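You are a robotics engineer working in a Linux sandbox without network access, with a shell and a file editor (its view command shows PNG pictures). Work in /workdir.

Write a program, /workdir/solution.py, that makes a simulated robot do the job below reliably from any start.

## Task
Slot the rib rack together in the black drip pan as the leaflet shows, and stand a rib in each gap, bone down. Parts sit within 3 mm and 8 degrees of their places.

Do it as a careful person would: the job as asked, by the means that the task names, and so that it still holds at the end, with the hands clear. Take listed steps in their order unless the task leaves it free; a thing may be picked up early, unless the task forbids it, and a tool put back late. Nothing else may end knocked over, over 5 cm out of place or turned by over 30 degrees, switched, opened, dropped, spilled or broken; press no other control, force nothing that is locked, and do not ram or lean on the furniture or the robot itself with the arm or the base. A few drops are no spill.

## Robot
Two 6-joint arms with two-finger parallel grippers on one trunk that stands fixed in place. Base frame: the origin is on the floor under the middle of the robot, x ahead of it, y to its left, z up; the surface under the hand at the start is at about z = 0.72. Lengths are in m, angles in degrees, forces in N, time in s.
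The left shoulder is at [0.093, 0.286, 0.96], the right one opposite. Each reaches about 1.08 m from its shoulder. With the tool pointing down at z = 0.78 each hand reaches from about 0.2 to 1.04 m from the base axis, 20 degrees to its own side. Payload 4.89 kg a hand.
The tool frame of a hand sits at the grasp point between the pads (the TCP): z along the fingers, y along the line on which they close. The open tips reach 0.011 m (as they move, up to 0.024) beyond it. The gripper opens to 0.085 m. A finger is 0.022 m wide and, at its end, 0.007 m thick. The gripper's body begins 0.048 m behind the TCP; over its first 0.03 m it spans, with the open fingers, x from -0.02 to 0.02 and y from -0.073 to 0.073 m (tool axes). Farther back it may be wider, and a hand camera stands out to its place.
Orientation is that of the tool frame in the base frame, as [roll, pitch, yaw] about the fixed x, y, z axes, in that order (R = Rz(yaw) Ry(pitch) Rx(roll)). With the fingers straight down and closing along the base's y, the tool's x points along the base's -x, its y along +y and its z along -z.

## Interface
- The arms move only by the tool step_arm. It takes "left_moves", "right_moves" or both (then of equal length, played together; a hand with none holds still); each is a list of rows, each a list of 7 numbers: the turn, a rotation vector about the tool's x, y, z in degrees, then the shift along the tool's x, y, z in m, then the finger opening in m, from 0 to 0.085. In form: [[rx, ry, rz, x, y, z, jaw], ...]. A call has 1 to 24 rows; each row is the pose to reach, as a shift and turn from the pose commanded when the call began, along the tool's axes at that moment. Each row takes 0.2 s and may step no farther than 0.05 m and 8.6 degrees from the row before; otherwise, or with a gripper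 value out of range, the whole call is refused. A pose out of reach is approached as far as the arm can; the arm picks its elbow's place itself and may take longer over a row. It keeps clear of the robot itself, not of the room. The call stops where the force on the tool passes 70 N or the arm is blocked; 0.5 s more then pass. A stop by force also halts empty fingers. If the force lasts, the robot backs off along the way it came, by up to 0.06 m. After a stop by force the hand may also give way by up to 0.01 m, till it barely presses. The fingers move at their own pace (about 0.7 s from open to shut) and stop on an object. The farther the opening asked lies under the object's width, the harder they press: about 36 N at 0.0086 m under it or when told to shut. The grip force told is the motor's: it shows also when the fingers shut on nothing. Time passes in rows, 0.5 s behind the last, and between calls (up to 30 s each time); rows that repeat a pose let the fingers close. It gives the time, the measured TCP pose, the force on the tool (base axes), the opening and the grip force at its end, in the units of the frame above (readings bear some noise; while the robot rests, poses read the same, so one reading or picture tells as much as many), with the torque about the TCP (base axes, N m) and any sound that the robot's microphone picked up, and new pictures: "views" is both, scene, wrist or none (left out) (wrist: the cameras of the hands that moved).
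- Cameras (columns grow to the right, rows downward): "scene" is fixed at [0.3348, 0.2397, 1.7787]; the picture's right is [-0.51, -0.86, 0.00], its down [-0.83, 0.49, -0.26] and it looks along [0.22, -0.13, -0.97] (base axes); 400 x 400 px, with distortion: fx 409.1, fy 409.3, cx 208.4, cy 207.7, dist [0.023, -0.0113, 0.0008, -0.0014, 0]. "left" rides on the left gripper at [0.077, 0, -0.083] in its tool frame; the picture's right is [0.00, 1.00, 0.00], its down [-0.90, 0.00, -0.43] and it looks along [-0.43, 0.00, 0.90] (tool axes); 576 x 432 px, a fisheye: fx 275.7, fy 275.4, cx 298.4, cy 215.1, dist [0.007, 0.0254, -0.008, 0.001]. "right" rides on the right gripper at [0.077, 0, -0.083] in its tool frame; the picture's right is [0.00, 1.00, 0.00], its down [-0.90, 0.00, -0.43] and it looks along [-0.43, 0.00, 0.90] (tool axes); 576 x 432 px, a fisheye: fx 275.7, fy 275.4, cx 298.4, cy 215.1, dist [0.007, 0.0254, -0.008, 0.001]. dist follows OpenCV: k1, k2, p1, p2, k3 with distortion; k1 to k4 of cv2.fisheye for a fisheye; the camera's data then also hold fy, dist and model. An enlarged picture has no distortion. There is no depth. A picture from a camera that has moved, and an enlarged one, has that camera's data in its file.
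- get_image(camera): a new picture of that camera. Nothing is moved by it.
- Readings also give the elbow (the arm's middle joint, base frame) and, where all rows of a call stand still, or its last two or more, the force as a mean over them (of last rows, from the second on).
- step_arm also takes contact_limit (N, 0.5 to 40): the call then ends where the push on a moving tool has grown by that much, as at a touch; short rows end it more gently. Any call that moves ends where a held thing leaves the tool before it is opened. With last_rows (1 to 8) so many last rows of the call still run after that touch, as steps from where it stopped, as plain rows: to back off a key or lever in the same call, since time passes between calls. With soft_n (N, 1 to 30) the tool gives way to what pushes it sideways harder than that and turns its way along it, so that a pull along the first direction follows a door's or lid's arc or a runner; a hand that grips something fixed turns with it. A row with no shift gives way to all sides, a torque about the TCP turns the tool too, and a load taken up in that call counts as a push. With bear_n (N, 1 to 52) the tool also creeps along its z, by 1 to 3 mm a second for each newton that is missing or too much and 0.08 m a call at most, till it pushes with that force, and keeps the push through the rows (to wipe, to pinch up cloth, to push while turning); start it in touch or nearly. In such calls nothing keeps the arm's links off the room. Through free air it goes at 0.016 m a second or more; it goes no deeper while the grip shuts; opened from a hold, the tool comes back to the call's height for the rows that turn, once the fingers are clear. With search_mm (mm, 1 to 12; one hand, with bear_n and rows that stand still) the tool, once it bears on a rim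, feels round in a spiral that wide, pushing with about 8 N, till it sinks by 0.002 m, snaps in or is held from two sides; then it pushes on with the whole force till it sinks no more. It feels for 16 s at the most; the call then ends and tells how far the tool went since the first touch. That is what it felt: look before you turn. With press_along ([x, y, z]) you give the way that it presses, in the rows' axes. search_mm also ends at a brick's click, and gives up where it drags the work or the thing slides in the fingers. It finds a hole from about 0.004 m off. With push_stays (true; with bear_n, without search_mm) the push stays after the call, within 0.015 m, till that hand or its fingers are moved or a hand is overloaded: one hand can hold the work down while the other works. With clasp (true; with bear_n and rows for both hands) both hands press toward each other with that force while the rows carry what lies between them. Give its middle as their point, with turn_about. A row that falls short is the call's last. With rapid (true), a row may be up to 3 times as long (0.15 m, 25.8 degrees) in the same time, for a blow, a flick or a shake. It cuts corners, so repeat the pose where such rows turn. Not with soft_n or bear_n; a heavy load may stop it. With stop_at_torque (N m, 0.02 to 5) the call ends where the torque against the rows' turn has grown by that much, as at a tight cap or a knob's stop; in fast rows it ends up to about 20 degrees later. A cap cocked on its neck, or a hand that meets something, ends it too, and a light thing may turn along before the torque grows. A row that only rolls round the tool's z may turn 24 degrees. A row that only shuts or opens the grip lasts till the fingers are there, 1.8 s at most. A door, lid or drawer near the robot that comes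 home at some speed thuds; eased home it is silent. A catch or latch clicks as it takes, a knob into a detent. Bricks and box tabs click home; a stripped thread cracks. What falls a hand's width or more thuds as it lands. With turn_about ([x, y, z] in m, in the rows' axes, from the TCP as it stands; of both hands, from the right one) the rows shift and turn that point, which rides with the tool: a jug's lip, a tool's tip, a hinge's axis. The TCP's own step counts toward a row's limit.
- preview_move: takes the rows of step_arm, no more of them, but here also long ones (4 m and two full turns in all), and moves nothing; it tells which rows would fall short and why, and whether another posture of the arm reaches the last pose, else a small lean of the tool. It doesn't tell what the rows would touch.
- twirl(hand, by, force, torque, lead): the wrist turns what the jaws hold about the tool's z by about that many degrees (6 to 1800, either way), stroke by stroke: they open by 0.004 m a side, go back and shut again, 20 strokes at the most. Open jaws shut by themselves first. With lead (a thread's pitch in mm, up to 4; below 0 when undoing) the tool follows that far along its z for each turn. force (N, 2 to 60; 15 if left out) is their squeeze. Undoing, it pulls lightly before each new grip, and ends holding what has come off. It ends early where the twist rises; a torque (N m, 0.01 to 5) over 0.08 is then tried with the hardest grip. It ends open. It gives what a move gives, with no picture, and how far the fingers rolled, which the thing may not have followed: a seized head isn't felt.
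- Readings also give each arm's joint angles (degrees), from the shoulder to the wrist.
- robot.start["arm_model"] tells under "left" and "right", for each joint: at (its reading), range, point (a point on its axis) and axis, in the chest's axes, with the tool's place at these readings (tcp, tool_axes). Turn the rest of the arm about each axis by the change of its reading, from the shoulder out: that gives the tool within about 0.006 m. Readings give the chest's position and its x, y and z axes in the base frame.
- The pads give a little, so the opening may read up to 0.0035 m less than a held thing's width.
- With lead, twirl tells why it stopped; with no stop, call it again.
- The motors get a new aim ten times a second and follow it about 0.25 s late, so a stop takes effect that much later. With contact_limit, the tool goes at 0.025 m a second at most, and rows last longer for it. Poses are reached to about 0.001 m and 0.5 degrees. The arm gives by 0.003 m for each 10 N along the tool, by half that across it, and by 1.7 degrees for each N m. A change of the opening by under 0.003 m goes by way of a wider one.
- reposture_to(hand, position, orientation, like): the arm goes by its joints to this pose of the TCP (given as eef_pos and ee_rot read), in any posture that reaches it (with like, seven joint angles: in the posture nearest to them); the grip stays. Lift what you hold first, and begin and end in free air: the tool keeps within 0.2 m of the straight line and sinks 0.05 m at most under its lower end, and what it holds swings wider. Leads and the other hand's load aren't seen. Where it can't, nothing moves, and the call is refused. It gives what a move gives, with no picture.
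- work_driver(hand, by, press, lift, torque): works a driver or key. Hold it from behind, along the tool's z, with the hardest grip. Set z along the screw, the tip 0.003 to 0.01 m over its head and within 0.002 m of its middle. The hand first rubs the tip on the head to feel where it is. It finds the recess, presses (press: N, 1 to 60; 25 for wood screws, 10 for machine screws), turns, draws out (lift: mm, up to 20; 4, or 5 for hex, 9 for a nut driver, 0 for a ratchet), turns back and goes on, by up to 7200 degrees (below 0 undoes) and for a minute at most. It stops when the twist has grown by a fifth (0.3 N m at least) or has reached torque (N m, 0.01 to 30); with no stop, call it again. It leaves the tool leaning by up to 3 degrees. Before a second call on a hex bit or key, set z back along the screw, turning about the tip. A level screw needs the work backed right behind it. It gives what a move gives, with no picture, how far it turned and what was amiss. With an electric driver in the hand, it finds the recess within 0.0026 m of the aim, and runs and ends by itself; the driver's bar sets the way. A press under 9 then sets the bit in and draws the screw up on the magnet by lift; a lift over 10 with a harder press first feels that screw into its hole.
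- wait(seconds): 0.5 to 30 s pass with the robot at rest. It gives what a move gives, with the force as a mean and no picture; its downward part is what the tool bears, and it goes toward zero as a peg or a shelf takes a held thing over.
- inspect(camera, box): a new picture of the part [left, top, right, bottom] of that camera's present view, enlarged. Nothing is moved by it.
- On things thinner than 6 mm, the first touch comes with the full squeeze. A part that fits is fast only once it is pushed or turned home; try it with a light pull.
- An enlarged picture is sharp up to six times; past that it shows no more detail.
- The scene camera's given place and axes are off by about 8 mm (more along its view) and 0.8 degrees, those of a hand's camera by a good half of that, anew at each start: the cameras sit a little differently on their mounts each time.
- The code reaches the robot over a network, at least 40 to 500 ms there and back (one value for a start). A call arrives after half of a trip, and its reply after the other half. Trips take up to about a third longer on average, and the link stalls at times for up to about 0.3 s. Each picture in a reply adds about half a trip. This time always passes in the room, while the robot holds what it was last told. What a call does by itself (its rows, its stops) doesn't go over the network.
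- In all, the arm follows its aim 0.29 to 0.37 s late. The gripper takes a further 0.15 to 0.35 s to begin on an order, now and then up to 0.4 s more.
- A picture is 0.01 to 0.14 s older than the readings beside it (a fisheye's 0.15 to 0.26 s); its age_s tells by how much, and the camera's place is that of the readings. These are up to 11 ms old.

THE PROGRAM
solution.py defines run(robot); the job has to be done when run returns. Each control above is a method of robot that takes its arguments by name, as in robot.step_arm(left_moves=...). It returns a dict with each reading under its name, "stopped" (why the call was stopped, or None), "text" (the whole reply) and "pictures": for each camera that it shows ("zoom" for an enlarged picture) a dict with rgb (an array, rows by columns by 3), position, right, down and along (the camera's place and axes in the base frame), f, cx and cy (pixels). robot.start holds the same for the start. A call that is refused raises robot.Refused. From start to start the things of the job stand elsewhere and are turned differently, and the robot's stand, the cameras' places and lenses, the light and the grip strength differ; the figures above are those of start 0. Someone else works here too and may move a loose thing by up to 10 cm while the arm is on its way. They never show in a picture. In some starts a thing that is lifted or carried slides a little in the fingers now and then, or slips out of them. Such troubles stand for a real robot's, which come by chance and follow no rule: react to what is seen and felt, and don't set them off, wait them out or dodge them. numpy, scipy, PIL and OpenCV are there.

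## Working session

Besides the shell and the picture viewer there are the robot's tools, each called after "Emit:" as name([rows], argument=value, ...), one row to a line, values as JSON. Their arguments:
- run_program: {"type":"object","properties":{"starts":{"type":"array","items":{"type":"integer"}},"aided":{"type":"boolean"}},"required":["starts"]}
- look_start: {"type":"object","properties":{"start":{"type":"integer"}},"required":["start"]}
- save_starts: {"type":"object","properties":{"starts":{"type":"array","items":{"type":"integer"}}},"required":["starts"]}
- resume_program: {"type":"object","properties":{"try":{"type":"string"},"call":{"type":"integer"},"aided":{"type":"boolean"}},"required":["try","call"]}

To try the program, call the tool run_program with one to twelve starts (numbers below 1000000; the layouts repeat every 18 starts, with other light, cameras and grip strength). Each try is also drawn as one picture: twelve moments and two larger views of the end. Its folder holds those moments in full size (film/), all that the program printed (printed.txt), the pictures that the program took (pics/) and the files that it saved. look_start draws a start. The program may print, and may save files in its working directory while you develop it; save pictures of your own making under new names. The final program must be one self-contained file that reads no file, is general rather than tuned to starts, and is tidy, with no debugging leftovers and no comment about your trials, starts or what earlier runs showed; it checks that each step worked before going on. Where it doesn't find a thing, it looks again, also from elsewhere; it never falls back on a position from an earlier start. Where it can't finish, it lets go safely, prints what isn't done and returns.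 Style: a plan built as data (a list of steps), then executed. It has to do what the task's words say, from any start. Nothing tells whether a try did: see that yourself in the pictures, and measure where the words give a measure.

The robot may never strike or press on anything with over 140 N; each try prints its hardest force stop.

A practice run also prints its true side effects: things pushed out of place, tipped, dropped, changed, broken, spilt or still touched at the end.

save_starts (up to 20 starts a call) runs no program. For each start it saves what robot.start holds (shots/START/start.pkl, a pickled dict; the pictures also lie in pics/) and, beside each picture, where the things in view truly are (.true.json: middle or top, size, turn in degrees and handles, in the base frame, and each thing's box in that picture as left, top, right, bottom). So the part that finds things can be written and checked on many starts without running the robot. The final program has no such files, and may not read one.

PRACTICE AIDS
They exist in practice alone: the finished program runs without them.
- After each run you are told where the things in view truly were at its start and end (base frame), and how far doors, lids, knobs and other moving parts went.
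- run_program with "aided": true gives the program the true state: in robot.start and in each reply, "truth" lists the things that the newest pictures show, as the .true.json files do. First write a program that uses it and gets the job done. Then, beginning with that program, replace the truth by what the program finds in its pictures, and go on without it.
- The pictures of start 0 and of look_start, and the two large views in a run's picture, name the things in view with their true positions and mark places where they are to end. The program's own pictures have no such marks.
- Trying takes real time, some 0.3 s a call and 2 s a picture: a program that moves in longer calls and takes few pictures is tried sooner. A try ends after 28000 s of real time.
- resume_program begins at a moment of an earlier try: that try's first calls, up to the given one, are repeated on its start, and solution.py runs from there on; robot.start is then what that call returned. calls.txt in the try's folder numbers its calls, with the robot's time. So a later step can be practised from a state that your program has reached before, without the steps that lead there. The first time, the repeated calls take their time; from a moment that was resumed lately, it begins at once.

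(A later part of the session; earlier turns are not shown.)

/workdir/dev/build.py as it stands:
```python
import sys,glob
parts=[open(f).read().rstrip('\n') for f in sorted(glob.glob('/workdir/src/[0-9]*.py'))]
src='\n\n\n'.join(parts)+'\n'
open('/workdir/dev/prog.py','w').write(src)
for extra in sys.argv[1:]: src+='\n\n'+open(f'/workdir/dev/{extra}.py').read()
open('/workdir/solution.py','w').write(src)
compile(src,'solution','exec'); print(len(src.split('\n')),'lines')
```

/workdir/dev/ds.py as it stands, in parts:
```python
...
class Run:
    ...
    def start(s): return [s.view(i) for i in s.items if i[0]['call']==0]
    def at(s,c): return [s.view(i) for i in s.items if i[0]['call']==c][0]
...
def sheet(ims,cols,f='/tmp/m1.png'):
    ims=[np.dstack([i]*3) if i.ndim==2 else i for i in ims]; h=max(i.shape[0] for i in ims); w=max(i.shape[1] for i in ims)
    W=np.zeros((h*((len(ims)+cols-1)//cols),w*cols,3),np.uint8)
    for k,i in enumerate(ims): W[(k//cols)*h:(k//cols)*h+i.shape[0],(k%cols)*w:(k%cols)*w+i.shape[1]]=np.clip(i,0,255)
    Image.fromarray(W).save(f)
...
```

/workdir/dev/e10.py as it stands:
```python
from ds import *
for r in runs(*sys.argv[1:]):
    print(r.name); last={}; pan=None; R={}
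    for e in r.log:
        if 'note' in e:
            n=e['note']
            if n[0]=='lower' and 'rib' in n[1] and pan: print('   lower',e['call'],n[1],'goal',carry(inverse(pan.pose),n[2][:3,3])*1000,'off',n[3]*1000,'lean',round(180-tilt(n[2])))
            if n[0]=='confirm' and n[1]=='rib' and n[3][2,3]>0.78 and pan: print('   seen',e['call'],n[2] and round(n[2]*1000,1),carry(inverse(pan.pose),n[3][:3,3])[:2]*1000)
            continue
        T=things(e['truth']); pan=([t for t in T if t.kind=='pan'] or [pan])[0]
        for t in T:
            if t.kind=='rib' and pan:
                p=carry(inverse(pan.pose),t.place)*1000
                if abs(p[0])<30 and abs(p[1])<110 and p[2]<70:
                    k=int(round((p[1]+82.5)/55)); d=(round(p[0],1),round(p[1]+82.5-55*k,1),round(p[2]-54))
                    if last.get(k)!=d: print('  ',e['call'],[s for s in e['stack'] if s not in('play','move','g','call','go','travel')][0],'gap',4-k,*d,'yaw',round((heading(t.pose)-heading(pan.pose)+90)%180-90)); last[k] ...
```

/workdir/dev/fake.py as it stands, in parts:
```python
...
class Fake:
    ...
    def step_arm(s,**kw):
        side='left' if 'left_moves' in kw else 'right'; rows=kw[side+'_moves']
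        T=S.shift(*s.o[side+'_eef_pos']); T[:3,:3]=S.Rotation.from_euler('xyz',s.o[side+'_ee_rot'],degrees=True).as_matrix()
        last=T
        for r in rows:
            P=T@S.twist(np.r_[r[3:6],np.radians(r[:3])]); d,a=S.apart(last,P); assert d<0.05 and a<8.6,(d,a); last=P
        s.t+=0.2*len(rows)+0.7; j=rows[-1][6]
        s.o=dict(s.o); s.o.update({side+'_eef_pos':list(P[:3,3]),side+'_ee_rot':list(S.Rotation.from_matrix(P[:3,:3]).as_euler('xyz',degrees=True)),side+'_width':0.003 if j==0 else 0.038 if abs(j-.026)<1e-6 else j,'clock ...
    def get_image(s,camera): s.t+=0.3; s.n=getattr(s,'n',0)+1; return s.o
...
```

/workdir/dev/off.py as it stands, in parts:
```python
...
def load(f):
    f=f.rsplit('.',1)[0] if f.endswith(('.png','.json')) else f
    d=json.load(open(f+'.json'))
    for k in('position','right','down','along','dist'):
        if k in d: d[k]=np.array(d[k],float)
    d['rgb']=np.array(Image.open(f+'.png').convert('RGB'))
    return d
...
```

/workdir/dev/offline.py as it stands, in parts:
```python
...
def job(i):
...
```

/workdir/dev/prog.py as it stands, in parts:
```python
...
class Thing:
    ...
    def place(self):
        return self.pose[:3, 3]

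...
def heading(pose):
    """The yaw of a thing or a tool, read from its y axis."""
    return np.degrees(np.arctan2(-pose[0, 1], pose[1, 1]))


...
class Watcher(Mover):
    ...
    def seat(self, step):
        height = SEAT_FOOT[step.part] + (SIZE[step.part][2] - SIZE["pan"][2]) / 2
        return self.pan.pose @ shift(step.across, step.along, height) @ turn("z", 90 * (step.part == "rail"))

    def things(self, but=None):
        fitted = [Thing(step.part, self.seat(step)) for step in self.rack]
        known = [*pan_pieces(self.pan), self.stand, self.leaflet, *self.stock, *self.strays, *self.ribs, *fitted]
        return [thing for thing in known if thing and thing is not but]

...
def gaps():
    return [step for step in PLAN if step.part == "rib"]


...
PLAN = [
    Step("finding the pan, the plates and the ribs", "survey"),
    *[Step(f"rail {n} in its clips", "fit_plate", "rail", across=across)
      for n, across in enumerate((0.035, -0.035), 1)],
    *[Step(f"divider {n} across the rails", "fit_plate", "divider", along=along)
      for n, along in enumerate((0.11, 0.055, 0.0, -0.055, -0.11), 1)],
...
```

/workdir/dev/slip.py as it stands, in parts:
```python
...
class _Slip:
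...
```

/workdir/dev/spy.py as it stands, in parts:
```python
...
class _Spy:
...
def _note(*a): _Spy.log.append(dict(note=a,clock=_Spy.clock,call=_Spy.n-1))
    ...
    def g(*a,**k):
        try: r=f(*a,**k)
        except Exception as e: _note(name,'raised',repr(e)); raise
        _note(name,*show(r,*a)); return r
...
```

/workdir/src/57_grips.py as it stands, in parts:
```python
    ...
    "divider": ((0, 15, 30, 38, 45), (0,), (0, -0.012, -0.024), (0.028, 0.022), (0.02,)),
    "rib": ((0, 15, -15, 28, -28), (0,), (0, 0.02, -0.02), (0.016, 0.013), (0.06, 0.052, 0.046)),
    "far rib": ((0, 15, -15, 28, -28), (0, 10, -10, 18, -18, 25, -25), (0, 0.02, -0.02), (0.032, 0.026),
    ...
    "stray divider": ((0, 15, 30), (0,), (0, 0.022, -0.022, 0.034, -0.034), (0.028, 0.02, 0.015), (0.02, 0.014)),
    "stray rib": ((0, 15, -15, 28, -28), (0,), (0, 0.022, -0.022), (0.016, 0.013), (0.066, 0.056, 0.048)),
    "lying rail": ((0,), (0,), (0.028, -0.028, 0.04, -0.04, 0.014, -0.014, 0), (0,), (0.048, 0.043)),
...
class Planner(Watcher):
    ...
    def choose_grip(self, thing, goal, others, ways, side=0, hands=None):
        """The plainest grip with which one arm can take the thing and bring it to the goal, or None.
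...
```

```bash
cd /workdir && sed -i 's/(0.016, 0.013), (0.06, 0.052, 0.046)),/(0.016, 0.013), (0.06, 0.052, 0.046, 0.043)),/; s/(0.016, 0.013), (0.066, 0.056, 0.048)),/(0.016, 0.013), (0.066, 0.054, 0.044)),/' src/57_grips.py && cd dev && python3 lg.py 017_start59 | grep -v -e confirm -e check_pan -e locate_pan -e work_in -e ' lower ' | tail -12; python3 - <<'EOF'
from offline import *
j=job(5); j.rack=[s for s in PLAN if s.action=='fit_plate']; j.stock=[]
j.ribs.sort(key=lambda r:r.place[0])
for r,s in zip(j.ribs[:3],gaps()): j.free_spots.append(r.pose); r.pose=j.seat(s)
r=j.ribs[3]; print(r.place,heading(r.pose))
for lf in (j.leaflet,None,Thing('leaflet',[e['note'] for e in Run('020_start113').log if 'note' in e and e['note'][0]=='survey'][0][2])):
    j.leaflet=lf
    print([(g and round(g.cost,1)) for g in [j.choose_grip(r,s,j.things(r),'far rib') for s in j.free_spots]])
EOF
```

```text
206 340 locate_ribs 4 [(1.001, -0.261, 0.745, 0), (0.843, -0.347, 0.748, 0), (0.668, -0.337, 0.749, 0), (0.772, -0.348, 0.748, 0)]
212 348 locate_ribs 4 [(1.001, -0.261, 0.745, 0), (0.842, -0.345, 0.749, 0), (0.668, -0.337, 0.749, 0), (0.772, -0.348, 0.748, 0)]
221 362 take rib right True [ 0.6674 -0.3378  0.749 ] 0.2137
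240 390 take rib right True [ 0.7723 -0.3484  0.7485] 0.2184
259 419 take rib right True [ 0.8413 -0.3458  0.7493] 0.2248
278 448 take rib right True [ 1.0014 -0.2611  0.7453] 2.9219
284 458 set_down [ 0.6682 -0.3368  0.749 ]
290 467 locate_ribs 4 [(0.669, -0.336, 0.749, 0), (0.76, 0.027, 0.786, 0), (0.76, -0.029, 0.786, 0), (0.76, -0.083, 0.786, 0)]
299 480 take rib right True [ 0.669  -0.3365  0.7487] 0.215
321 512 locate_ribs 4 [(0.761, 0.029, 0.786, 0), (0.76, -0.083, 0.785, 0), (0.759, -0.139, 0.788, 0), (0.759, -0.03, 0.79, 0)]
330 525 take rib right True [0.7602 0.0291 0.7855] 1.8571
352 555 locate_ribs 4 [(0.759, 0.026, 0.787, 0), (0.759, -0.029, 0.789, 0), (0.76, -0.141, 0.784, 10), (0.76, -0.083, 0.785, 0)]
[ 1.   -0.26  0.75] -55.0
[None, None, None]
[np.float64(2.1), np.float64(2.1), np.float64(2.2)]
[np.float64(4.3), np.float64(4.3), np.float64(4.3)]
```

```bash
cd /workdir && cat > dev/rand.py <<'EOF'
# ---- dev only: one random slip a run
_run0=_run
def _run(robot):
    rng=np.random.default_rng(int(np.asarray(robot.start['pictures']['scene']['rgb']).sum()))
    _Slip.plan={int(rng.integers(0,11)):int(rng.integers(1,6) if rng.random()<0.5 else rng.integers(6,30))}
    _note('plan',_Slip.plan); _run0(robot)
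EOF
python3 dev/build.py spy slip rand
```

```text
2047 lines
```

Emit:
run_program(starts=[126,127,128,131,136,142,132,137], aided=true)

```text
start 126: the program ran to its end; ended at 1158 s after 562 calls; force stops 0; side effects: none; picture: runs/021_start126/film.png
truly, at the start (base frame, m): long slotted rail middle [0.68, 0.251, 0.746], turned 2.0 degrees; long slotted rail middle [0.678, 0.286, 0.746], turned 2.0 degrees; divider plate middle [0.601, 0.318, 0.76], turned 2.0 degrees; divider plate middle [0.753, 0.324, 0.76], turned 2.0 degrees; divider plate middle [0.6, 0.353, 0.76], turned 2.0 degrees; divider plate middle [0.752, 0.359, 0.76], turned 2.0 degrees; divider plate middle [0.598, 0.388, 0.76], turned 2.0 degrees; rubbed beef rib middle [0.6, -0.238, 0.75], turned -92.0 degrees; rubbed beef rib middle [0.67, -0.243, 0.75], turned -97.0 degrees; rubbed beef rib middle [0.74, -0.248, 0.75], turned -93.0 degrees; rubbed beef rib middle [0.809, -0.253, 0.75], turned -96.0 degrees; grooved plate stand middle [0.677, 0.321, 0.73], turned -88.0 degrees; white rib tray middle [0.705, -0.245, 0.727], turned -94.0 degrees; glaze cup middle [0.63, -0.396, 0.735], turned -90.0 degrees; black drip pan middle [0.71, 0.043, 0.732], turned -90.0 degrees; slaw cup middle [0.75, -0.396, 0.735], turned -90.0 degrees
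truly, at the end (base frame, m): long slotted rail middle [0.746, 0.044, 0.742], turned 90.0 degrees; long slotted rail middle [0.676, 0.043, 0.742], turned 90.0 degrees; divider plate middle [0.711, 0.154, 0.762], turned 0.0 degrees; divider plate middle [0.711, 0.099, 0.762], turned 0.0 degrees; divider plate middle [0.711, 0.044, 0.762], turned 0.0 degrees; divider plate middle [0.711, -0.066, 0.762], turned 0.0 degrees; divider plate middle [0.711, -0.011, 0.762], turned 1.0 degrees; rubbed beef rib middle [0.711, 0.014, 0.786], turned 180.0 degrees; rubbed beef rib middle [0.711, 0.127, 0.786], turned -180.0 degrees; rubbed beef rib middle [0.713, -0.038, 0.786], turned -180.0 degrees; rubbed beef rib middle [0.71, 0.071, 0.786], turned -180.0 degrees; brown takeaway box left lid wing middle [0.577, -0.593, 0.721], turned to 0.0 degrees (shut 90.0, open 0.0); brown takeaway box left back ear middle [0.567, -0.705, 0.721], turned to 0.0 degrees (shut 90.0, open 0.0); glaze cup middle [0.63, -0.396, 0.735], turned -90.0 degrees; brown takeaway box lid middle [0.69, -0.596, 0.721], turned to 0.0 degrees (shut 90.0, open 0.0); brown takeaway box lid flap middle [0.69, -0.493, 0.721], turned to 0.0 degrees (shut 90.0, open 0.0)
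truly, parts that move: brown takeaway box lid flap turns from 90 (shut) to 0 (open) degrees: 0 at the start, 0 to 0 on the way, 0 at the end; brown takeaway box left lid wing turns from 90 (shut) to 0 (open) degrees: 0 at the start, 0 to 0 on the way, 0 at the end; brown takeaway box left back ear turns from 90 (shut) to 0 (open) degrees: 0 at the start, 0 to 0 on the way, 0 at the end; brown takeaway box lid turns from 90 (shut) to 0 (open) degrees: 0 at the start, 0 to 0 on the way, 0 at the end

start 127: the program ran to its end; ended at 633 s after 341 calls; force stops 0; side effects: none; picture: runs/021_start127/film.png
truly, at the start (base frame, m): long slotted rail middle [0.758, 0.204, 0.746], turned 8.0 degrees; long slotted rail middle [0.754, 0.239, 0.746], turned 8.0 degrees; divider plate middle [0.674, 0.264, 0.76], turned 8.0 degrees; divider plate middle [0.825, 0.284, 0.76], turned 8.0 degrees; divider plate middle [0.669, 0.298, 0.76], turned 8.0 degrees; divider plate middle [0.82, 0.318, 0.76], turned 8.0 degrees; divider plate middle [0.665, 0.333, 0.76], turned 8.0 degrees; rubbed beef rib middle [0.594, -0.134, 0.746], turned -112.0 degrees; rubbed beef rib middle [0.684, -0.3, 0.75], turned -93.0 degrees; rubbed beef rib middle [0.754, -0.3, 0.75], turned -89.0 degrees; rubbed beef rib middle [0.951, -0.247, 0.746], turned 82.0 degrees; grooved plate stand middle [0.749, 0.274, 0.73], turned -82.0 degrees; white rib tray middle [0.719, -0.3, 0.727], turned -90.0 degrees; glaze cup middle [0.68, -0.446, 0.735], turned -90.0 degrees; black drip pan middle [0.76, -0.007, 0.732], turned -90.0 degrees; slaw cup middle [0.8, -0.446, 0.735], turned -90.0 degrees
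truly, at the end (base frame, m): long slotted rail middle [0.795, -0.007, 0.742], turned 90.0 degrees; long slotted rail middle [0.725, -0.007, 0.742], turned -90.0 degrees; divider plate middle [0.76, 0.102, 0.762], turned 0.0 degrees; divider plate middle [0.76, 0.048, 0.762], turned 0.0 degrees; divider plate middle [0.76, -0.007, 0.762], turned 0.0 degrees; divider plate middle [0.76, -0.117, 0.762], turned 0.0 degrees; divider plate middle [0.76, -0.062, 0.762], turned 0.0 degrees; rubbed beef rib middle [0.761, 0.075, 0.786], turned 180.0 degrees; rubbed beef rib middle [0.761, -0.034, 0.786], turned 179.0 degrees; rubbed beef rib middle [0.76, 0.021, 0.786], turned 0.0 degrees; rubbed beef rib middle [0.762, -0.088, 0.786], turned 0.0 degrees; brown takeaway box left lid wing middle [0.627, -0.643, 0.721], turned to 0.0 degrees (shut 90.0, open 0.0); glaze cup middle [0.68, -0.446, 0.735], turned -90.0 degrees; brown takeaway box left back ear middle [0.617, -0.755, 0.721], turned to 0.0 degrees (shut 90.0, open 0.0)
truly, parts that move: brown takeaway box lid flap turns from 90 (shut) to 0 (open) degrees: 0 at the start, 0 to 0 on the way, 0 at the end; brown takeaway box left lid wing turns from 90 (shut) to 0 (open) degrees: 0 at the start, 0 to 0 on the way, 0 at the end; brown takeaway box left back ear turns from 90 (shut) to 0 (open) degrees: 0 at the start, 0 to 0 on the way, 0 at the end

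start 128: the program ran to its end; ended at 650 s after 351 calls; force stops 0; side effects: none; picture: runs/021_start128/film.png
truly, at the start (base frame, m): long slotted rail middle [0.775, 0.209, 0.746], turned 6.0 degrees; long slotted rail middle [0.772, 0.244, 0.746], turned 6.0 degrees; divider plate middle [0.692, 0.271, 0.76], turned 6.0 degrees; divider plate middle [0.844, 0.287, 0.76], turned 6.0 degrees; divider plate middle [0.689, 0.306, 0.76], turned 6.0 degrees; divider plate middle [0.84, 0.321, 0.76], turned 6.0 degrees; divider plate middle [0.685, 0.341, 0.76], turned 6.0 degrees; rubbed beef rib middle [0.569, -0.327, 0.746], turned -85.0 degrees; rubbed beef rib middle [0.727, -0.294, 0.75], turned -96.0 degrees; rubbed beef rib middle [0.946, -0.226, 0.746], turned -90.0 degrees; rubbed beef rib middle [0.867, -0.302, 0.75], turned -95.0 degrees; grooved plate stand middle [0.768, 0.279, 0.73], turned -84.0 degrees; white rib tray middle [0.762, -0.296, 0.727], turned -93.0 degrees; black drip pan middle [0.76, -0.007, 0.732], turned -90.0 degrees; glaze cup middle [0.68, -0.446, 0.735], turned -90.0 degrees; slaw cup middle [0.8, -0.446, 0.735], turned -90.0 degrees
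truly, at the end (base frame, m): long slotted rail middle [0.795, -0.006, 0.742], turned -90.0 degrees; long slotted rail middle [0.725, -0.006, 0.742], turned 90.0 degrees; divider plate middle [0.759, 0.104, 0.762], turned 0.0 degrees; divider plate middle [0.759, -0.061, 0.762], turned 0.0 degrees; divider plate middle [0.76, 0.049, 0.762], turned 0.0 degrees; divider plate middle [0.76, -0.116, 0.762], turned 0.0 degrees; divider plate middle [0.76, -0.006, 0.762], turned 0.0 degrees; rubbed beef rib middle [0.759, -0.034, 0.786], turned 0.0 degrees; rubbed beef rib middle [0.76, 0.022, 0.786], turned 180.0 degrees; rubbed beef rib middle [0.76, -0.09, 0.786], turned -180.0 degrees; rubbed beef rib middle [0.759, 0.077, 0.786], turned 180.0 degrees; brown takeaway box left lid wing middle [0.627, -0.643, 0.721], turned to 0.0 degrees (shut 90.0, open 0.0); glaze cup middle [0.68, -0.446, 0.735], turned -90.0 degrees; brown takeaway box left back ear middle [0.617, -0.755, 0.721], turned to 0.0 degrees (shut 90.0, open 0.0)
truly, parts that move: brown takeaway box lid flap turns from 90 (shut) to 0 (open) degrees: 0 at the start, 0 to 0 on the way, 0 at the end; brown takeaway box left lid wing turns from 90 (shut) to 0 (open) degrees: 0 at the start, 0 to 0 on the way, 0 at the end; brown takeaway box left back ear turns from 90 (shut) to 0 (open) degrees: 0 at the start, 0 to 0 on the way, 0 at the end

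start 131: the simulator could not run this start; take another

start 136: the program ran to its end; ended at 692 s after 362 calls; force stops 0; side effects: none; picture: runs/021_start136/film.png
truly, at the start (base frame, m): long slotted rail middle [0.743, 0.249, 0.746], turned -3.0 degrees; long slotted rail middle [0.745, 0.284, 0.746], turned -3.0 degrees; divider plate middle [0.671, 0.323, 0.76], turned -3.0 degrees; divider plate middle [0.823, 0.315, 0.76], turned -3.0 degrees; divider plate middle [0.673, 0.358, 0.76], turned -3.0 degrees; divider plate middle [0.825, 0.35, 0.76], turned -3.0 degrees; divider plate middle [0.675, 0.393, 0.76], turned -3.0 degrees; rubbed beef rib middle [0.649, -0.249, 0.75], turned -88.0 degrees; rubbed beef rib middle [0.923, -0.029, 0.746], turned -106.0 degrees; rubbed beef rib middle [0.789, -0.25, 0.75], turned -89.0 degrees; rubbed beef rib middle [0.859, -0.25, 0.75], turned -92.0 degrees; white rib tray middle [0.754, -0.249, 0.727], turned -90.0 degrees; grooved plate stand middle [0.747, 0.319, 0.73], turned -93.0 degrees; black drip pan middle [0.76, 0.043, 0.732], turned -90.0 degrees; glaze cup middle [0.68, -0.396, 0.735], turned -90.0 degrees; slaw cup middle [0.8, -0.396, 0.735], turned -90.0 degrees
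truly, at the end (base frame, m): long slotted rail middle [0.795, 0.043, 0.742], turned 90.0 degrees; long slotted rail middle [0.725, 0.043, 0.742], turned 90.0 degrees; divider plate middle [0.76, 0.153, 0.762], turned 0.0 degrees; divider plate middle [0.76, -0.012, 0.762], turned 0.0 degrees; divider plate middle [0.76, 0.098, 0.762], turned 0.0 degrees; divider plate middle [0.76, -0.067, 0.762], turned 0.0 degrees; divider plate middle [0.76, 0.043, 0.762], turned 1.0 degrees; rubbed beef rib middle [0.76, 0.125, 0.786], turned 0.0 degrees; rubbed beef rib middle [0.76, -0.041, 0.786], turned 180.0 degrees; rubbed beef rib middle [0.76, 0.016, 0.786], turned 0.0 degrees; rubbed beef rib middle [0.761, 0.07, 0.786], turned 180.0 degrees; brown takeaway box left lid wing middle [0.627, -0.593, 0.721], turned to 0.0 degrees (shut 90.0, open 0.0); brown takeaway box left back ear middle [0.617, -0.705, 0.721], turned to 0.0 degrees (shut 90.0, open 0.0); glaze cup middle [0.68, -0.396, 0.735], turned -90.0 degrees
truly, parts that move: brown takeaway box lid flap turns from 90 (shut) to 0 (open) degrees: 0 at the start, 0 to 0 on the way, 0 at the end; brown takeaway box left lid wing turns from 90 (shut) to 0 (open) degrees: 0 at the start, 0 to 0 on the way, 0 at the end; brown takeaway box left back ear turns from 90 (shut) to 0 (open) degrees: 0 at the start, 0 to 0 on the way, 0 at the end

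start 142: the program ran to its end; ended at 889 s after 470 calls; force stops 0; side effects: none; picture: runs/021_start142/film.png
truly, at the start (base frame, m): long slotted rail middle [0.804, 0.196, 0.746], turned 5.0 degrees; long slotted rail middle [0.801, 0.23, 0.746], turned 5.0 degrees; divider plate middle [0.722, 0.258, 0.76], turned 5.0 degrees; divider plate middle [0.874, 0.272, 0.76], turned 5.0 degrees; divider plate middle [0.719, 0.293, 0.76], turned 5.0 degrees; divider plate middle [0.87, 0.307, 0.76], turned 5.0 degrees; divider plate middle [0.716, 0.328, 0.76], turned 5.0 degrees; rubbed beef rib middle [0.64, -0.293, 0.75], turned -89.0 degrees; rubbed beef rib middle [0.71, -0.294, 0.75], turned -94.0 degrees; rubbed beef rib middle [0.78, -0.294, 0.75], turned -90.0 degrees; rubbed beef rib middle [0.989, -0.312, 0.746], turned -107.0 degrees; white rib tray middle [0.745, -0.294, 0.727], turned -91.0 degrees; black drip pan middle [0.76, -0.007, 0.732], turned -90.0 degrees; glaze cup middle [0.68, -0.446, 0.735], turned -90.0 degrees; slaw cup middle [0.8, -0.446, 0.735], turned -90.0 degrees; grooved plate stand middle [0.798, 0.265, 0.73], turned -85.0 degrees
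truly, at the end (base frame, m): long slotted rail middle [0.795, -0.006, 0.742], turned 90.0 degrees; long slotted rail middle [0.725, -0.006, 0.742], turned -90.0 degrees; divider plate middle [0.759, 0.104, 0.762], turned 0.0 degrees; divider plate middle [0.759, -0.061, 0.762], turned 0.0 degrees; divider plate middle [0.759, 0.049, 0.762], turned 0.0 degrees; divider plate middle [0.759, -0.116, 0.762], turned 0.0 degrees; divider plate middle [0.759, -0.006, 0.762], turned 0.0 degrees; rubbed beef rib middle [0.76, -0.033, 0.786], turned 0.0 degrees; rubbed beef rib middle [0.76, 0.075, 0.786], turned 180.0 degrees; rubbed beef rib middle [0.76, 0.022, 0.786], turned -1.0 degrees; rubbed beef rib middle [0.76, -0.089, 0.786], turned -179.0 degrees; brown takeaway box left lid wing middle [0.627, -0.643, 0.721], turned to 0.0 degrees (shut 90.0, open 0.0); glaze cup middle [0.68, -0.446, 0.735], turned -90.0 degrees; brown takeaway box left back ear middle [0.617, -0.755, 0.721], turned to 0.0 degrees (shut 90.0, open 0.0)
truly, parts that move: brown takeaway box lid flap turns from 90 (shut) to 0 (open) degrees: 0 at the start, 0 to 0 on the way, 0 at the end; brown takeaway box left lid wing turns from 90 (shut) to 0 (open) degrees: 0 at the start, 0 to 0 on the way, 0 at the end; brown takeaway box left back ear turns from 90 (shut) to 0 (open) degrees: 0 at the start, 0 to 0 on the way, 0 at the end; brown takeaway box lid turns from 90 (shut) to 0 (open) degrees: 0 at the start, 0 to 0 on the way, 0 at the end; brown takeaway box right lid wing turns from 90 (shut) to 0 (open) degrees: 0 at the start, 0 to 0 on the way, 0 at the end

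start 132: the program ran to its end; ended at 675 s after 359 calls; force stops 0; side effects: none; picture: runs/021_start132/film.png
truly, at the start (base frame, m): long slotted rail middle [0.734, 0.185, 0.746], turned 2.0 degrees; long slotted rail middle [0.733, 0.22, 0.746], turned 2.0 degrees; divider plate middle [0.655, 0.252, 0.76], turned 2.0 degrees; divider plate middle [0.807, 0.258, 0.76], turned 2.0 degrees; divider plate middle [0.654, 0.287, 0.76], turned 2.0 degrees; divider plate middle [0.806, 0.293, 0.76], turned 2.0 degrees; divider plate middle [0.653, 0.322, 0.76], turned 2.0 degrees; rubbed beef rib middle [0.617, -0.289, 0.75], turned -87.0 degrees; rubbed beef rib middle [0.687, -0.288, 0.75], turned -92.0 degrees; rubbed beef rib middle [0.757, -0.287, 0.75], turned -88.0 degrees; rubbed beef rib middle [0.944, -0.115, 0.746], turned 68.0 degrees; grooved plate stand middle [0.731, 0.255, 0.73], turned -88.0 degrees; black drip pan middle [0.76, -0.007, 0.732], turned -90.0 degrees; white rib tray middle [0.722, -0.288, 0.727], turned -89.0 degrees
truly, at the end (base frame, m): long slotted rail middle [0.796, -0.01, 0.742], turned -90.0 degrees; long slotted rail middle [0.726, -0.01, 0.742], turned -90.0 degrees; divider plate middle [0.76, 0.101, 0.762], turned 0.0 degrees; divider plate middle [0.76, 0.045, 0.762], turned 0.0 degrees; divider plate middle [0.761, -0.009, 0.762], turned 0.0 degrees; divider plate middle [0.761, -0.064, 0.762], turned 0.0 degrees; divider plate middle [0.686, 0.178, 0.742], turned 0.0 degrees; rubbed beef rib middle [0.617, -0.289, 0.75], turned -87.0 degrees; rubbed beef rib middle [0.687, -0.288, 0.75], turned -92.0 degrees; rubbed beef rib middle [0.757, -0.287, 0.75], turned -88.0 degrees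; rubbed beef rib middle [0.944, -0.115, 0.746], turned 68.0 degrees; brown takeaway box left lid wing middle [0.627, -0.643, 0.721], turned to 0.0 degrees (shut 90.0, open 0.0); glaze cup middle [0.68, -0.446, 0.735], turned -90.0 degrees; brown takeaway box left back ear middle [0.617, -0.755, 0.721], turned to 0.0 degrees (shut 90.0, open 0.0)
truly, parts that move: brown takeaway box lid flap turns from 90 (shut) to 0 (open) degrees: 0 at the start, 0 to 0 on the way, 0 at the end; brown takeaway box left lid wing turns from 90 (shut) to 0 (open) degrees: 0 at the start, 0 to 0 on the way, 0 at the end; brown takeaway box left back ear turns from 90 (shut) to 0 (open) degrees: 0 at the start, 0 to 0 on the way, 0 at the end
Stopped: a divider could not be fitted. Not done: divider 5 across the rails; a close look at the ribs; a rib in gap 1; a rib in gap 2; a rib in gap 3; a rib in gap 4; the last look at the ribs; hands clear.

start 137: the program ran to its end; ended at 767 s after 407 calls; force stops 0; side effects: none; picture: runs/021_start137/film.png
truly, at the start (base frame, m): long slotted rail middle [0.81, 0.09, 0.746], turned -3.0 degrees; long slotted rail middle [0.812, 0.125, 0.746], turned -3.0 degrees; divider plate middle [0.738, 0.164, 0.76], turned -3.0 degrees; divider plate middle [0.89, 0.156, 0.76], turned -3.0 degrees; divider plate middle [0.74, 0.199, 0.76], turned -3.0 degrees; divider plate middle [0.891, 0.191, 0.76], turned -3.0 degrees; divider plate middle [0.742, 0.234, 0.76], turned -3.0 degrees; rubbed beef rib middle [0.618, -0.386, 0.75], turned -89.0 degrees; rubbed beef rib middle [0.931, -0.172, 0.746], turned -91.0 degrees; rubbed beef rib middle [0.719, -0.401, 0.75], turned 59.0 degrees; rubbed beef rib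 middle [0.848, -0.406, 0.75], turned 91.0 degrees; black drip pan middle [0.76, -0.107, 0.732], turned -90.0 degrees; white rib tray middle [0.723, -0.389, 0.727], turned -91.0 degrees
truly, at the end (base frame, m): long slotted rail middle [0.795, -0.104, 0.742], turned -90.0 degrees; long slotted rail middle [0.725, -0.103, 0.742], turned -90.0 degrees; divider plate middle [0.761, 0.007, 0.762], turned 0.0 degrees; divider plate middle [0.76, -0.048, 0.762], turned -1.0 degrees; divider plate middle [0.759, -0.104, 0.762], turned -1.0 degrees; divider plate middle [0.76, -0.158, 0.762], turned -1.0 degrees; divider plate middle [0.759, -0.213, 0.762], turned -1.0 degrees; rubbed beef rib middle [0.759, -0.13, 0.786], turned 0.0 degrees; rubbed beef rib middle [0.76, -0.185, 0.786], turned 180.0 degrees; rubbed beef rib middle [0.762, -0.021, 0.786], turned 0.0 degrees; rubbed beef rib middle [0.761, -0.075, 0.786], turned 180.0 degrees; glaze cup middle [0.68, -0.546, 0.735], turned -90.0 degrees; brown takeaway box left lid wing middle [0.627, -0.743, 0.721], turned to 0.0 degrees (shut 90.0, open 0.0)
truly, parts that move: brown takeaway box lid flap turns from 90 (shut) to 0 (open) degrees: 0 at the start, 0 to 0 on the way, 0 at the end; brown takeaway box left lid wing turns from 90 (shut) to 0 (open) degrees: 0 at the start, 0 to 0 on the way, 0 at the end; brown takeaway box lid turns from 90 (shut) to 0 (open) degrees: 0 at the start, 0 to 0 on the way, 0 at the end
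```

```bash
cd /workdir; cat > dev/brief.py <<'EOF'
from lg import *
import os
for pat in sys.argv[1:]:
  for d in sorted(glob.glob('/workdir/runs/'+pat)):
    if not os.path.exists(d+'/log.pkl'): continue
    out=[]
    for e in pickle.load(open(d+'/log.pkl','rb')):
        if 'note' not in e:
            if e.get('stopped') and 'as much as' not in e['stopped'] and 'bear_n' not in e['kw']: out.append(f"!!{e['call']}:{e['stopped'][:30]}")
            continue
        n=e['note']; k=n[0]
        if len(n)>1 and isinstance(n[1],str) and n[1]=='raised': out.append(f"{k}:{n[2][:8]}@{e['call']}")
        elif k=='take': out.append(n[1][0:2]+(n[3] or 'NO')[0].upper()+('' if n[3] else f"@{e['call']}"))
        elif k=='SLIP': out.append(f"SLIP-{n[1]}@{e['call']}")
        elif k=='feel_height' and (n[2] is None or abs(n[2])>0.001): out.append(f"h={n[2] and round(n[2]*1000,1)}@{e['call']}")
        elif k=='work_in' and n[2]>0.0025: out.append(f"w{n[2]*1000:.0f}")
        elif k in('shove','hand_over','set_down'): out.append(f"{k}@{e['call']}")
        elif k=='gather': out.append(f"g({n[2]},{n[3]})")
        elif k=='find_fallen': out.append(f"ff={n[2]}")
        elif k=='locate_ribs': out.append(f"lr{n[1]}"+''.join(f"/{x[3]}" for x in n[2] if x[3]>10))
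        elif k=='crash': out.append('CRASH '+n[1][-100:])
    print(os.path.basename(d),*out)
EOF
cd dev && python3 brief.py '021_*'; ls ../runs/021_start131
```

```text
021_start126 raL raL diR w5 diR w7 diL w5 diL w6 shove@247 g(0,0) diL lr4 riR riR !!335:stopped in row 11 (right hand) lower:Dropped(@335 lr4/19 riR riR SLIP-rib@377 lower:Dropped(@377 lr4 riR riR riR shove@457 lr4/13 riR shove@494 lr4/15 riR riR
021_start127 raL raL w5 diR diR SLIP-divider@144 diR w25 diR shove@195 g(0,0) diR lr4 lr4 lr4 riR riR riR riR
021_start128 raL raL diR diR SLIP-divider@146 take:Dropped(@146 g(0,0) diL shove@181 g(0,0) diR shove@219 g(0,0) diR lr4 lr4 riR riR riR riR
021_start132 raL raL diR diR diR w6 diR diR !!205:stopped in row 9 (right hand): lower:Dropped(@205 ff=90 g(0,1) diN@244 diN@258 !!269:stopped in row 1 (left hand):  diN@272 diN@286 diN@300 diN@314 diN@328 diN@342 diN@356
021_start136 raL raL diL diL diL w3 shove@171 g(0,0) diL shove@205 g(0,0) diL lr4 lr4 riR riR riR SLIP-rib@314 take:Dropped(@314 lr4 riR
021_start137 SLIP-rail@45 take:Dropped(@45 g(0,0) raR w5 raR w3 diR diR diR w5 diR diR lr4 lr4 lr4 riR riR riR riR riR riR
021_start142 raL raL diR diR diR shove@151 g(0,0) shove@164 g(0,0) diR shove@202 g(0,0) diR lr4 lr4 lr4 riR riR riR riR riR riR riR shove@422 lr4/15 riRls: cannot access '../runs/021_start131': No such file or directory
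```

```bash
cd /workdir && python3 dev/lg.py 021_start132 228 272 divider | grep -v -e check_pan -e ' pic ' | cut -c1-200 | awk '$1>=228'; cd dev; python3 - <<'EOF'
from ds import *
r=Run('021_start132'); C=[i[0]['call'] for i in r.items if 215<i[0]['call']<260]; print(C)
ims=[r.at(c).rgb for c in (C[2],C[4],C[6],C[-6],C[-5],C[-4])]
sheet(ims,3)
EOF
```

```text
229 469.8 l _slipping go [0.6252, 0.0931, 0.913] [-166.2, 29.3, -172.9] w 0.0849 F [0.4, -0.3, 0.0]  
230 470 find_fallen [0.6833 0.1754 0.7447] 90
230 470 gather divider 0 1
231 482.3 l _slipping go [0.6563, 0.085, 0.855] [179.8, -0.5, -179.9] w 0.0748 F [0.1, 1.1, -0.6]  
233 484.7 l _slipping go [0.6556, 0.1772, 0.8539] [179.8, -0.4, -179.9] w 0.0748 F [-0.3, 0.3, 0.5]  
234 485 confirm divider 0.0003 [0.6836 0.1753 0.7447]
235 486.9 l _slipping take [0.655, 0.1764, 0.8017] [179.8, -0.4, -179.9] w 0.0748 F [-0.9, -0.3, -0.4]  
236 487 confirm divider 0.0002 [0.6837 0.1752 0.7447]
237 488.6 l _slipping close_on [0.6559, 0.1752, 0.7968] [179.8, -0.4, -179.9] w 0.0748 F [-0.6, -0.4, 0.0]  
238 490.9 l _slipping close_on [0.6553, 0.1756, 0.7649] [-179.7, -0.7, -179.9] w 0.0748 F [-0.2, -0.2, 0.3]  
239 493.0 l _slipping close_on [0.656, 0.1741, 0.7586] [-179.7, -0.7, -179.9] w 0.075 F [0.2, 1.1, 0.2] STOP 
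240 494.2 l _slipping close_on [0.656, 0.174, 0.7612] [-179.7, -0.7, -179.9] w 0.075 F [-0.9, 0.4, 0.7]  
241 495.9 l _slipping set_jaw [0.6565, 0.1734, 0.7646] [-179.9, -0.4, -180.0] w 0.0533 F [-1.2, -1.9, 6.8]  (0.685, 0.178, 0.744, 0.0, 87)
242 497.9 l _slipping set_jaw [0.6565, 0.1733, 0.7647] [-179.9, -0.4, -180.0] w 0.0748 F [0.2, 1.1, 0.2]  (0.685, 0.179, 0.742, -1.0, 90)
242 498 close_on divider left False 0.0748 [0.2 1.1 0.2]
243 499.7 l _slipping take [0.6572, 0.1753, 0.8024] [-179.9, -0.4, -180.0] w 0.0748 F [-0.3, 0.3, 0.6]  
244 501.0 l _slipping take [0.6558, 0.1775, 0.852] [-179.9, -0.4, -180.0] w 0.0748 F [-0.5, -0.1, 0.0]  
244 501 take divider left None [0.6837 0.1752 0.7447] 1.7669
245 503.1 l _slipping go [0.6573, 0.0862, 0.8547] [-180.0, -0.4, -180.0] w 0.0748 F [-0.4, -0.1, 0.4]  
247 505.5 l _slipping go [0.6562, 0.1745, 0.8542] [-179.9, -0.4, -180.0] w 0.0748 F [-0.5, 0.4, 0.1]  
248 506 confirm divider 0.0023 [0.6842 0.1775 0.7447]
249 507.7 l _slipping take [0.6564, 0.1804, 0.8024] [-180.0, -0.4, 179.5] w 0.0748 F [0.3, -0.6, -0.4]  
250 508 confirm divider 0.0005 [0.6841 0.178  0.7447]
251 509.5 l _slipping close_on [0.6561, 0.1795, 0.7965] [179.9, -0.8, 178.7] w 0.0748 F [0.6, 0.5, -0.2]  
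252 511.8 l _slipping close_on [0.6565, 0.1784, 0.7636] [179.9, -0.7, 178.7] w 0.0748 F [0.6, -0.7, 0.9]  
253 513.8 l _slipping close_on [0.6554, 0.1789, 0.7589] [-179.9, -0.7, 178.7] w 0.0752 F [-1.2, 1.0, 1.3] STOP 
254 515.0 l _slipping close_on [0.655, 0.1778, 0.7608] [179.9, -0.7, 178.8] w 0.0748 F [0.2, 0.3, -1.0]  
255 516.8 l _slipping set_jaw [0.6552, 0.177, 0.764] [179.8, -0.5, 178.8] w 0.0536 F [-1.5, -1.5, 7.2]  (0.685, 0.18, 0.742, -1.0, 90)
256 519.4 l _slipping set_jaw [0.6552, 0.1767, 0.7644] [179.8, -0.5, 178.8] w 0.075 F [0.4, -0.1, 0.2]  
256 519 close_on divider left False 0.075 [ 0.4 -0.1  0.2]
257 521.2 l _slipping take [0.6556, 0.1792, 0.8032] [179.8, -0.5, 178.8] w 0.075 F [-0.7, 0.2, -0.2]  
258 522.5 l _slipping take [0.6549, 0.1784, 0.8539] [179.8, -0.5, 178.8] w 0.075 F [0.2, 0.2, -0.3]  
258 522 take divider left None [0.6841 0.178  0.7447] 1.7671
259 524.5 l _slipping go [0.6563, 0.0858, 0.8573] [179.8, -0.5, 178.8] w 0.075 F [0.2, 0.6, 0.3]  
261 526.9 l _slipping go [0.6571, 0.1799, 0.8538] [180.0, -0.5, 178.7] w 0.075 F [0.4, -0.3, 0.2]  
262 527 confirm divider 0.0017 [0.685  0.1794 0.7447]
263 529.2 l _slipping take [0.6571, 0.1799, 0.8015] [180.0, -0.5, 178.7] w 0.075 F [-0.1, -0.8, 0.0]  
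264 529 confirm divider 0.0002 [0.6851 0.1796 0.7447]
265 530.8 l _slipping close_on [0.6574, 0.1798, 0.7963] [180.0, -0.5, 178.7] w 0.075 F [0.9, 0.9, 0.5]  
266 533.2 l _slipping close_on [0.6571, 0.1823, 0.7633] [-180.0, -0.5, 178.2] w 0.075 F [-0.7, -0.6, -0.9]  
267 535.0 l _slipping close_on [0.6577, 0.1819, 0.7585] [-180.0, -0.5, 178.2] w 0.075 F [-0.7, 0.1, 0.5] STOP 
268 536.2 l _slipping close_on [0.6578, 0.182, 0.7605] [-180.0, -0.5, 178.2] w 0.075 F [-0.5, 0.3, -0.9]  
269 537.9 l _slipping set_jaw [0.6585, 0.1819, 0.7647] [180.0, 0.0, 178.2] w 0.051 F [-0.6, -0.6, 1.6] STOP (0.686, 0.179, 0.742, -1.0, 90)
270 539.5 l _slipping set_jaw [0.6584, 0.1819, 0.7644] [180.0, 0.0, 178.2] w 0.0752 F [0.5, -0.5, -0.8]  
270 540 close_on divider left False 0.0752 [ 0.5 -0.5 -0.8]
271 541.2 l _slipping take [0.6569, 0.1798, 0.8023] [179.8, -0.4, 178.2] w 0.0752 F [0.5, 0.6, 0.8]  
272 542.6 l _slipping take [0.6582, 0.1793, 0.8539] [179.9, -0.4, 178.7] w 0.0752 F [0.1, 0.2, 0.6]  
272 543 take divider left None [0.6851 0.1796 0.7447] 1.7701
[216, 218, 220, 222, 224, 226, 228, 230, 232, 234, 236, 246, 248, 250]
```

View /tmp/m1.png

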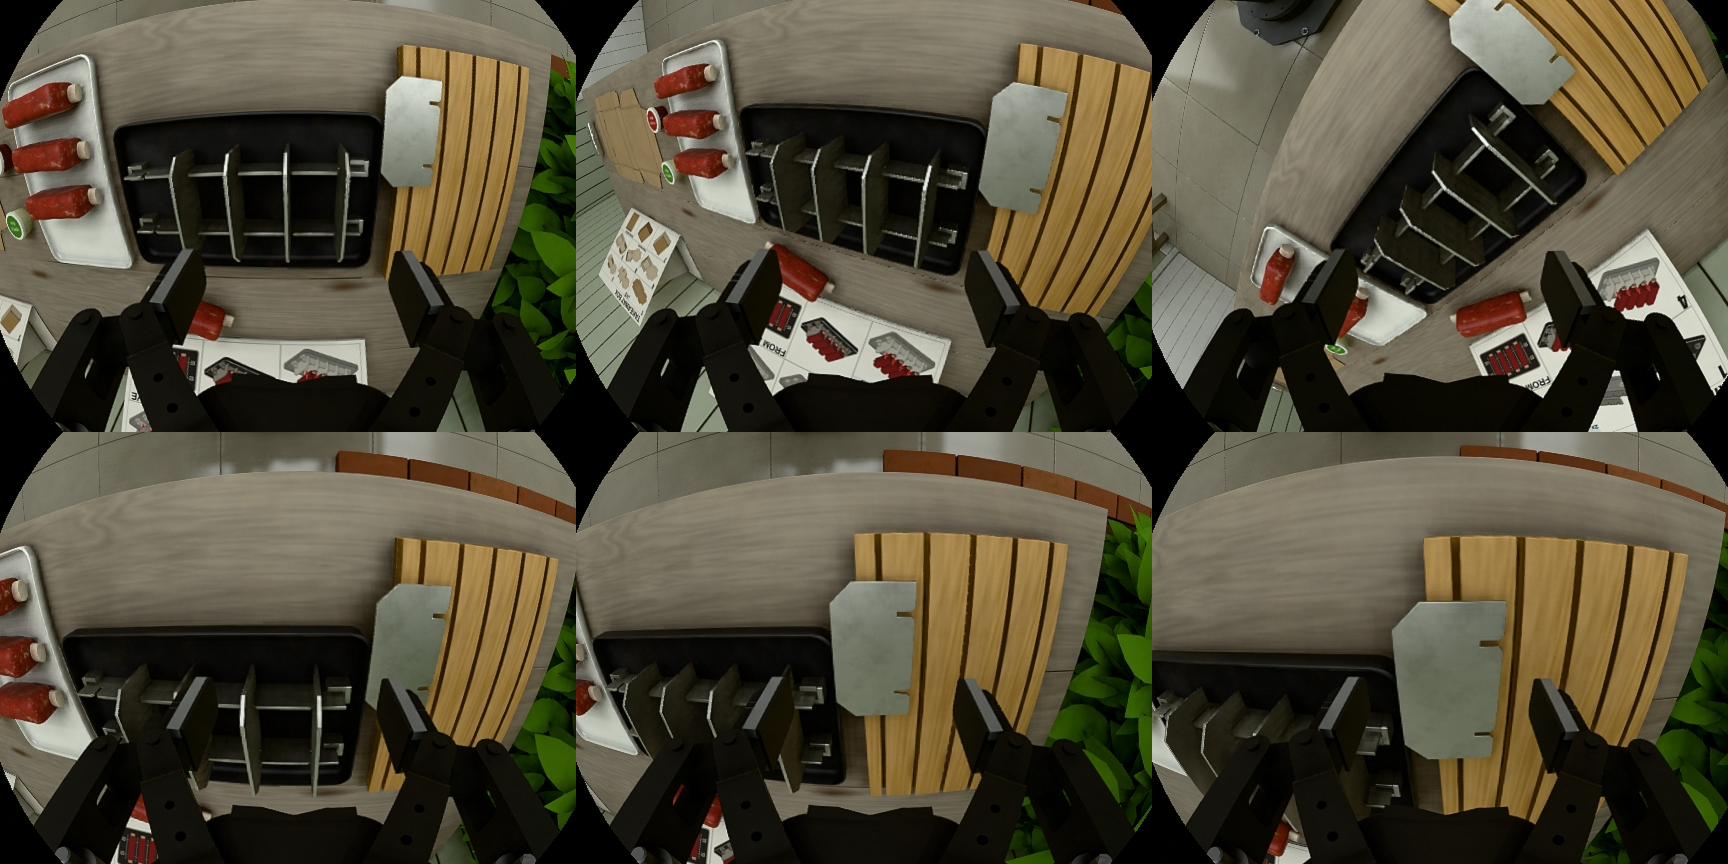

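```bash
cd /workdir/dev && export OMP_NUM_THREADS=1 OPENBLAS_NUM_THREADS=1 && sed -i "s/'play','move','g','call','go','travel'/'play','move','g','call','go','travel','_slipping'/" e10.py && sed -i "s/'play','move','g','call'/'play','move','g','call','_slipping'/g" lg.py && python3 e10.py 021_start142 | grep -v ' lower gap' | cut -c1-110
```

```text
021_start142
   lower 265 a rib in gap 1 goal [ 1.28 83.05 87.21] off [ 0.72  0.45 -1.21] lean 1
   seen 270 1.2 [-0.32 83.65]
   lower 285 a rib in gap 2 goal [ 1.26 27.8  85.52] off [0.34 0.2  0.08] lean 0
   286 set_jaw gap 1 0.0 1.5 0 yaw 0
   seen 289 1.1 [ 1.34 28.56]
   lower 304 a rib in gap 3 goal [  0.72 -27.18  86.96] off [-0.12  0.38 -1.06] lean 0
   305 set_jaw gap 2 1.0 2.5 0 yaw 0
   seen 308 1.4 [ -0.36 -26.26]
   lower 329 a rib in gap 4 goal [ -6.38 -82.15  89.28] off [ 0.68 -0.35 -1.28] lean 27
   331 centre gap 4 -3.0 0.5 1 yaw 0
   332 set_jaw gap 4 -3.0 0.5 0 yaw 0
   seen 335 2.7 [ -2.45 -81.51]
   seen 337 0.3 [ -2.49 -81.24]
   seen 339 0.1 [ -2.42 -81.36]
   342 set_jaw gap 4 -3.0 1.5 0 yaw 0
   lower 350 a rib in gap 4 goal [ -0.15 -82.16  86.83] off [ 1.35 -0.64 -0.53] lean 1
   351 centre gap 4 0.0 0.5 0 yaw 0
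   seen 355 0.6 [  0.56 -81.62]
   seen 357 2.1 [-0.15 84.81]
   seen 359 2.4 [ 1.65 29.86]
   seen 361 1.2 [ -0.2  -26.32]
   seen 363 0.9 [  0.57 -81.3 ]
   seen 367 0.3 [ 1.36 30.05]
   seen 369 0.0 [ 1.39 30.06]
   lower 380 a rib in gap 2 goal [-0.07 27.73 85.87] off [ 0.17  0.67 -0.27] lean 0
   382 centre gap 2 0.0 -0.5 0 yaw 0
   383 set_jaw gap 3 0.0 -2.5 0 yaw -1
   seen 386 0.5 [ 0.18 27.85]
   seen 388 2.4 [-0.15 84.97]
   seen 390 0.7 [ 0.17 27.5 ]
   seen 392 2.5 [ -0.25 -29.59]
   seen 394 0.8 [  0.42 -81.73]
   seen 398 0.1 [-0.18 84.86]
   seen 400 0.1 [-0.19 84.8 ]
   403 set_jaw gap 1 0.0 2.5 0 yaw 0
   lower 411 a rib in gap 1 goal [-0.1  82.67 89.64] off [ 0.2   0.93 -0.14] lean 0
   412 centre gap 1 0.0 -0.5 0 yaw 0
   seen 416 1.0 [ 0.33 81.94]
   420 shove gap 1 -1.0 -0.5 0 yaw 0
   420 shove gap 2 -1.0 -0.5 0 yaw 0
   422 shove gap 1 0.0 -0.5 0 yaw 0
   422 shove gap 2 0.0 -0.5 0 yaw 0
   lower 451 a rib in gap 3 goal [ -3.96 -27.2   89.69] off [-0.74  0.8  -0.29] lean 15
   453 centre gap 4 1.0 0.5 0 yaw 0
   454 set_jaw gap 2 0.0 1.5 0 yaw -1
   454 set_jaw gap 4 0.0 0.5 0 yaw 1
   seen 457 1.4 [  0.23 -25.96]
   seen 459 1.9 [-0.47 81.91]
   seen 461 2.4 [-0.42 29.73]
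   seen 463 1.6 [  0.   -25.69]
   seen 465 0.6 [ -0.12 -82.13]
```

```bash
cd /workdir && grep -n "^38[0-4]" runs/021_start142/calls.txt | cut -c1-150; python3 dev/lg.py 021_start142 380 384 | tail -7 | cut -c1-150; cat > solution.py <<'EOF'
def run(robot):
    def ribs():
        t=robot.get_image(camera='right')['truth']
        return sorted((round(x['centre'][1]*1000),x['tilt']) for x in t if 'beef' in x['name'])
    print(robot.start['right_width'],ribs())
    t=robot.start['clock']
    for w in (0.039,0.040,0.0405,0.041,0.0415,0.042,0.043):
        r=robot.step_arm(right_moves=[[0,0,0,0,0,0,w]])
        print(w,r['right_width'],r['right_grasp_force'],round(r['clock']-t,1),ribs())
        t=robot.step_arm(right_moves=[[0,0,0,0,0,0,0.026]])['clock']
EOF
```

```text
380:380 717.7 s step_arm
381:381 719.2 s step_arm
382:382 720.5 s step_arm
383:383 722.5 s step_arm
384:384 724.3 s step_arm
380 717.7 r lower bring_rib [0.7601, 0.0214, 0.8176] [-179.9, 0.1, 179.9] w 0.0382 F [0.4, 0.1, 1.3]  
380 718 lower a rib in gap 2 [0.7599 0.0207 0.8179] [ 0.0002  0.0007 -0.0003]
381 719.2 r centre bring_rib [0.7601, 0.0214, 0.8176] [-179.9, 0.1, 179.9] w 0.0382 F [0.0, 0.4, 2.9]  
382 720.5 r centre bring_rib [0.7602, 0.0203, 0.8174] [-179.9, 0.1, 179.9] w 0.0382 F [0.0, 0.7, 0.6]  
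383 722.5 r set_jaw let_go [0.7602, 0.0203, 0.8161] [-179.9, 0.1, 179.9] w 0.0423 F [0.1, -0.1, 0.2]  
384 724.3 r let_go bring_rib [0.7593, 0.0201, 0.8523] [-179.9, 0.1, 179.9] w 0.0423 F [-0.2, 0.7, -0.2]  
```

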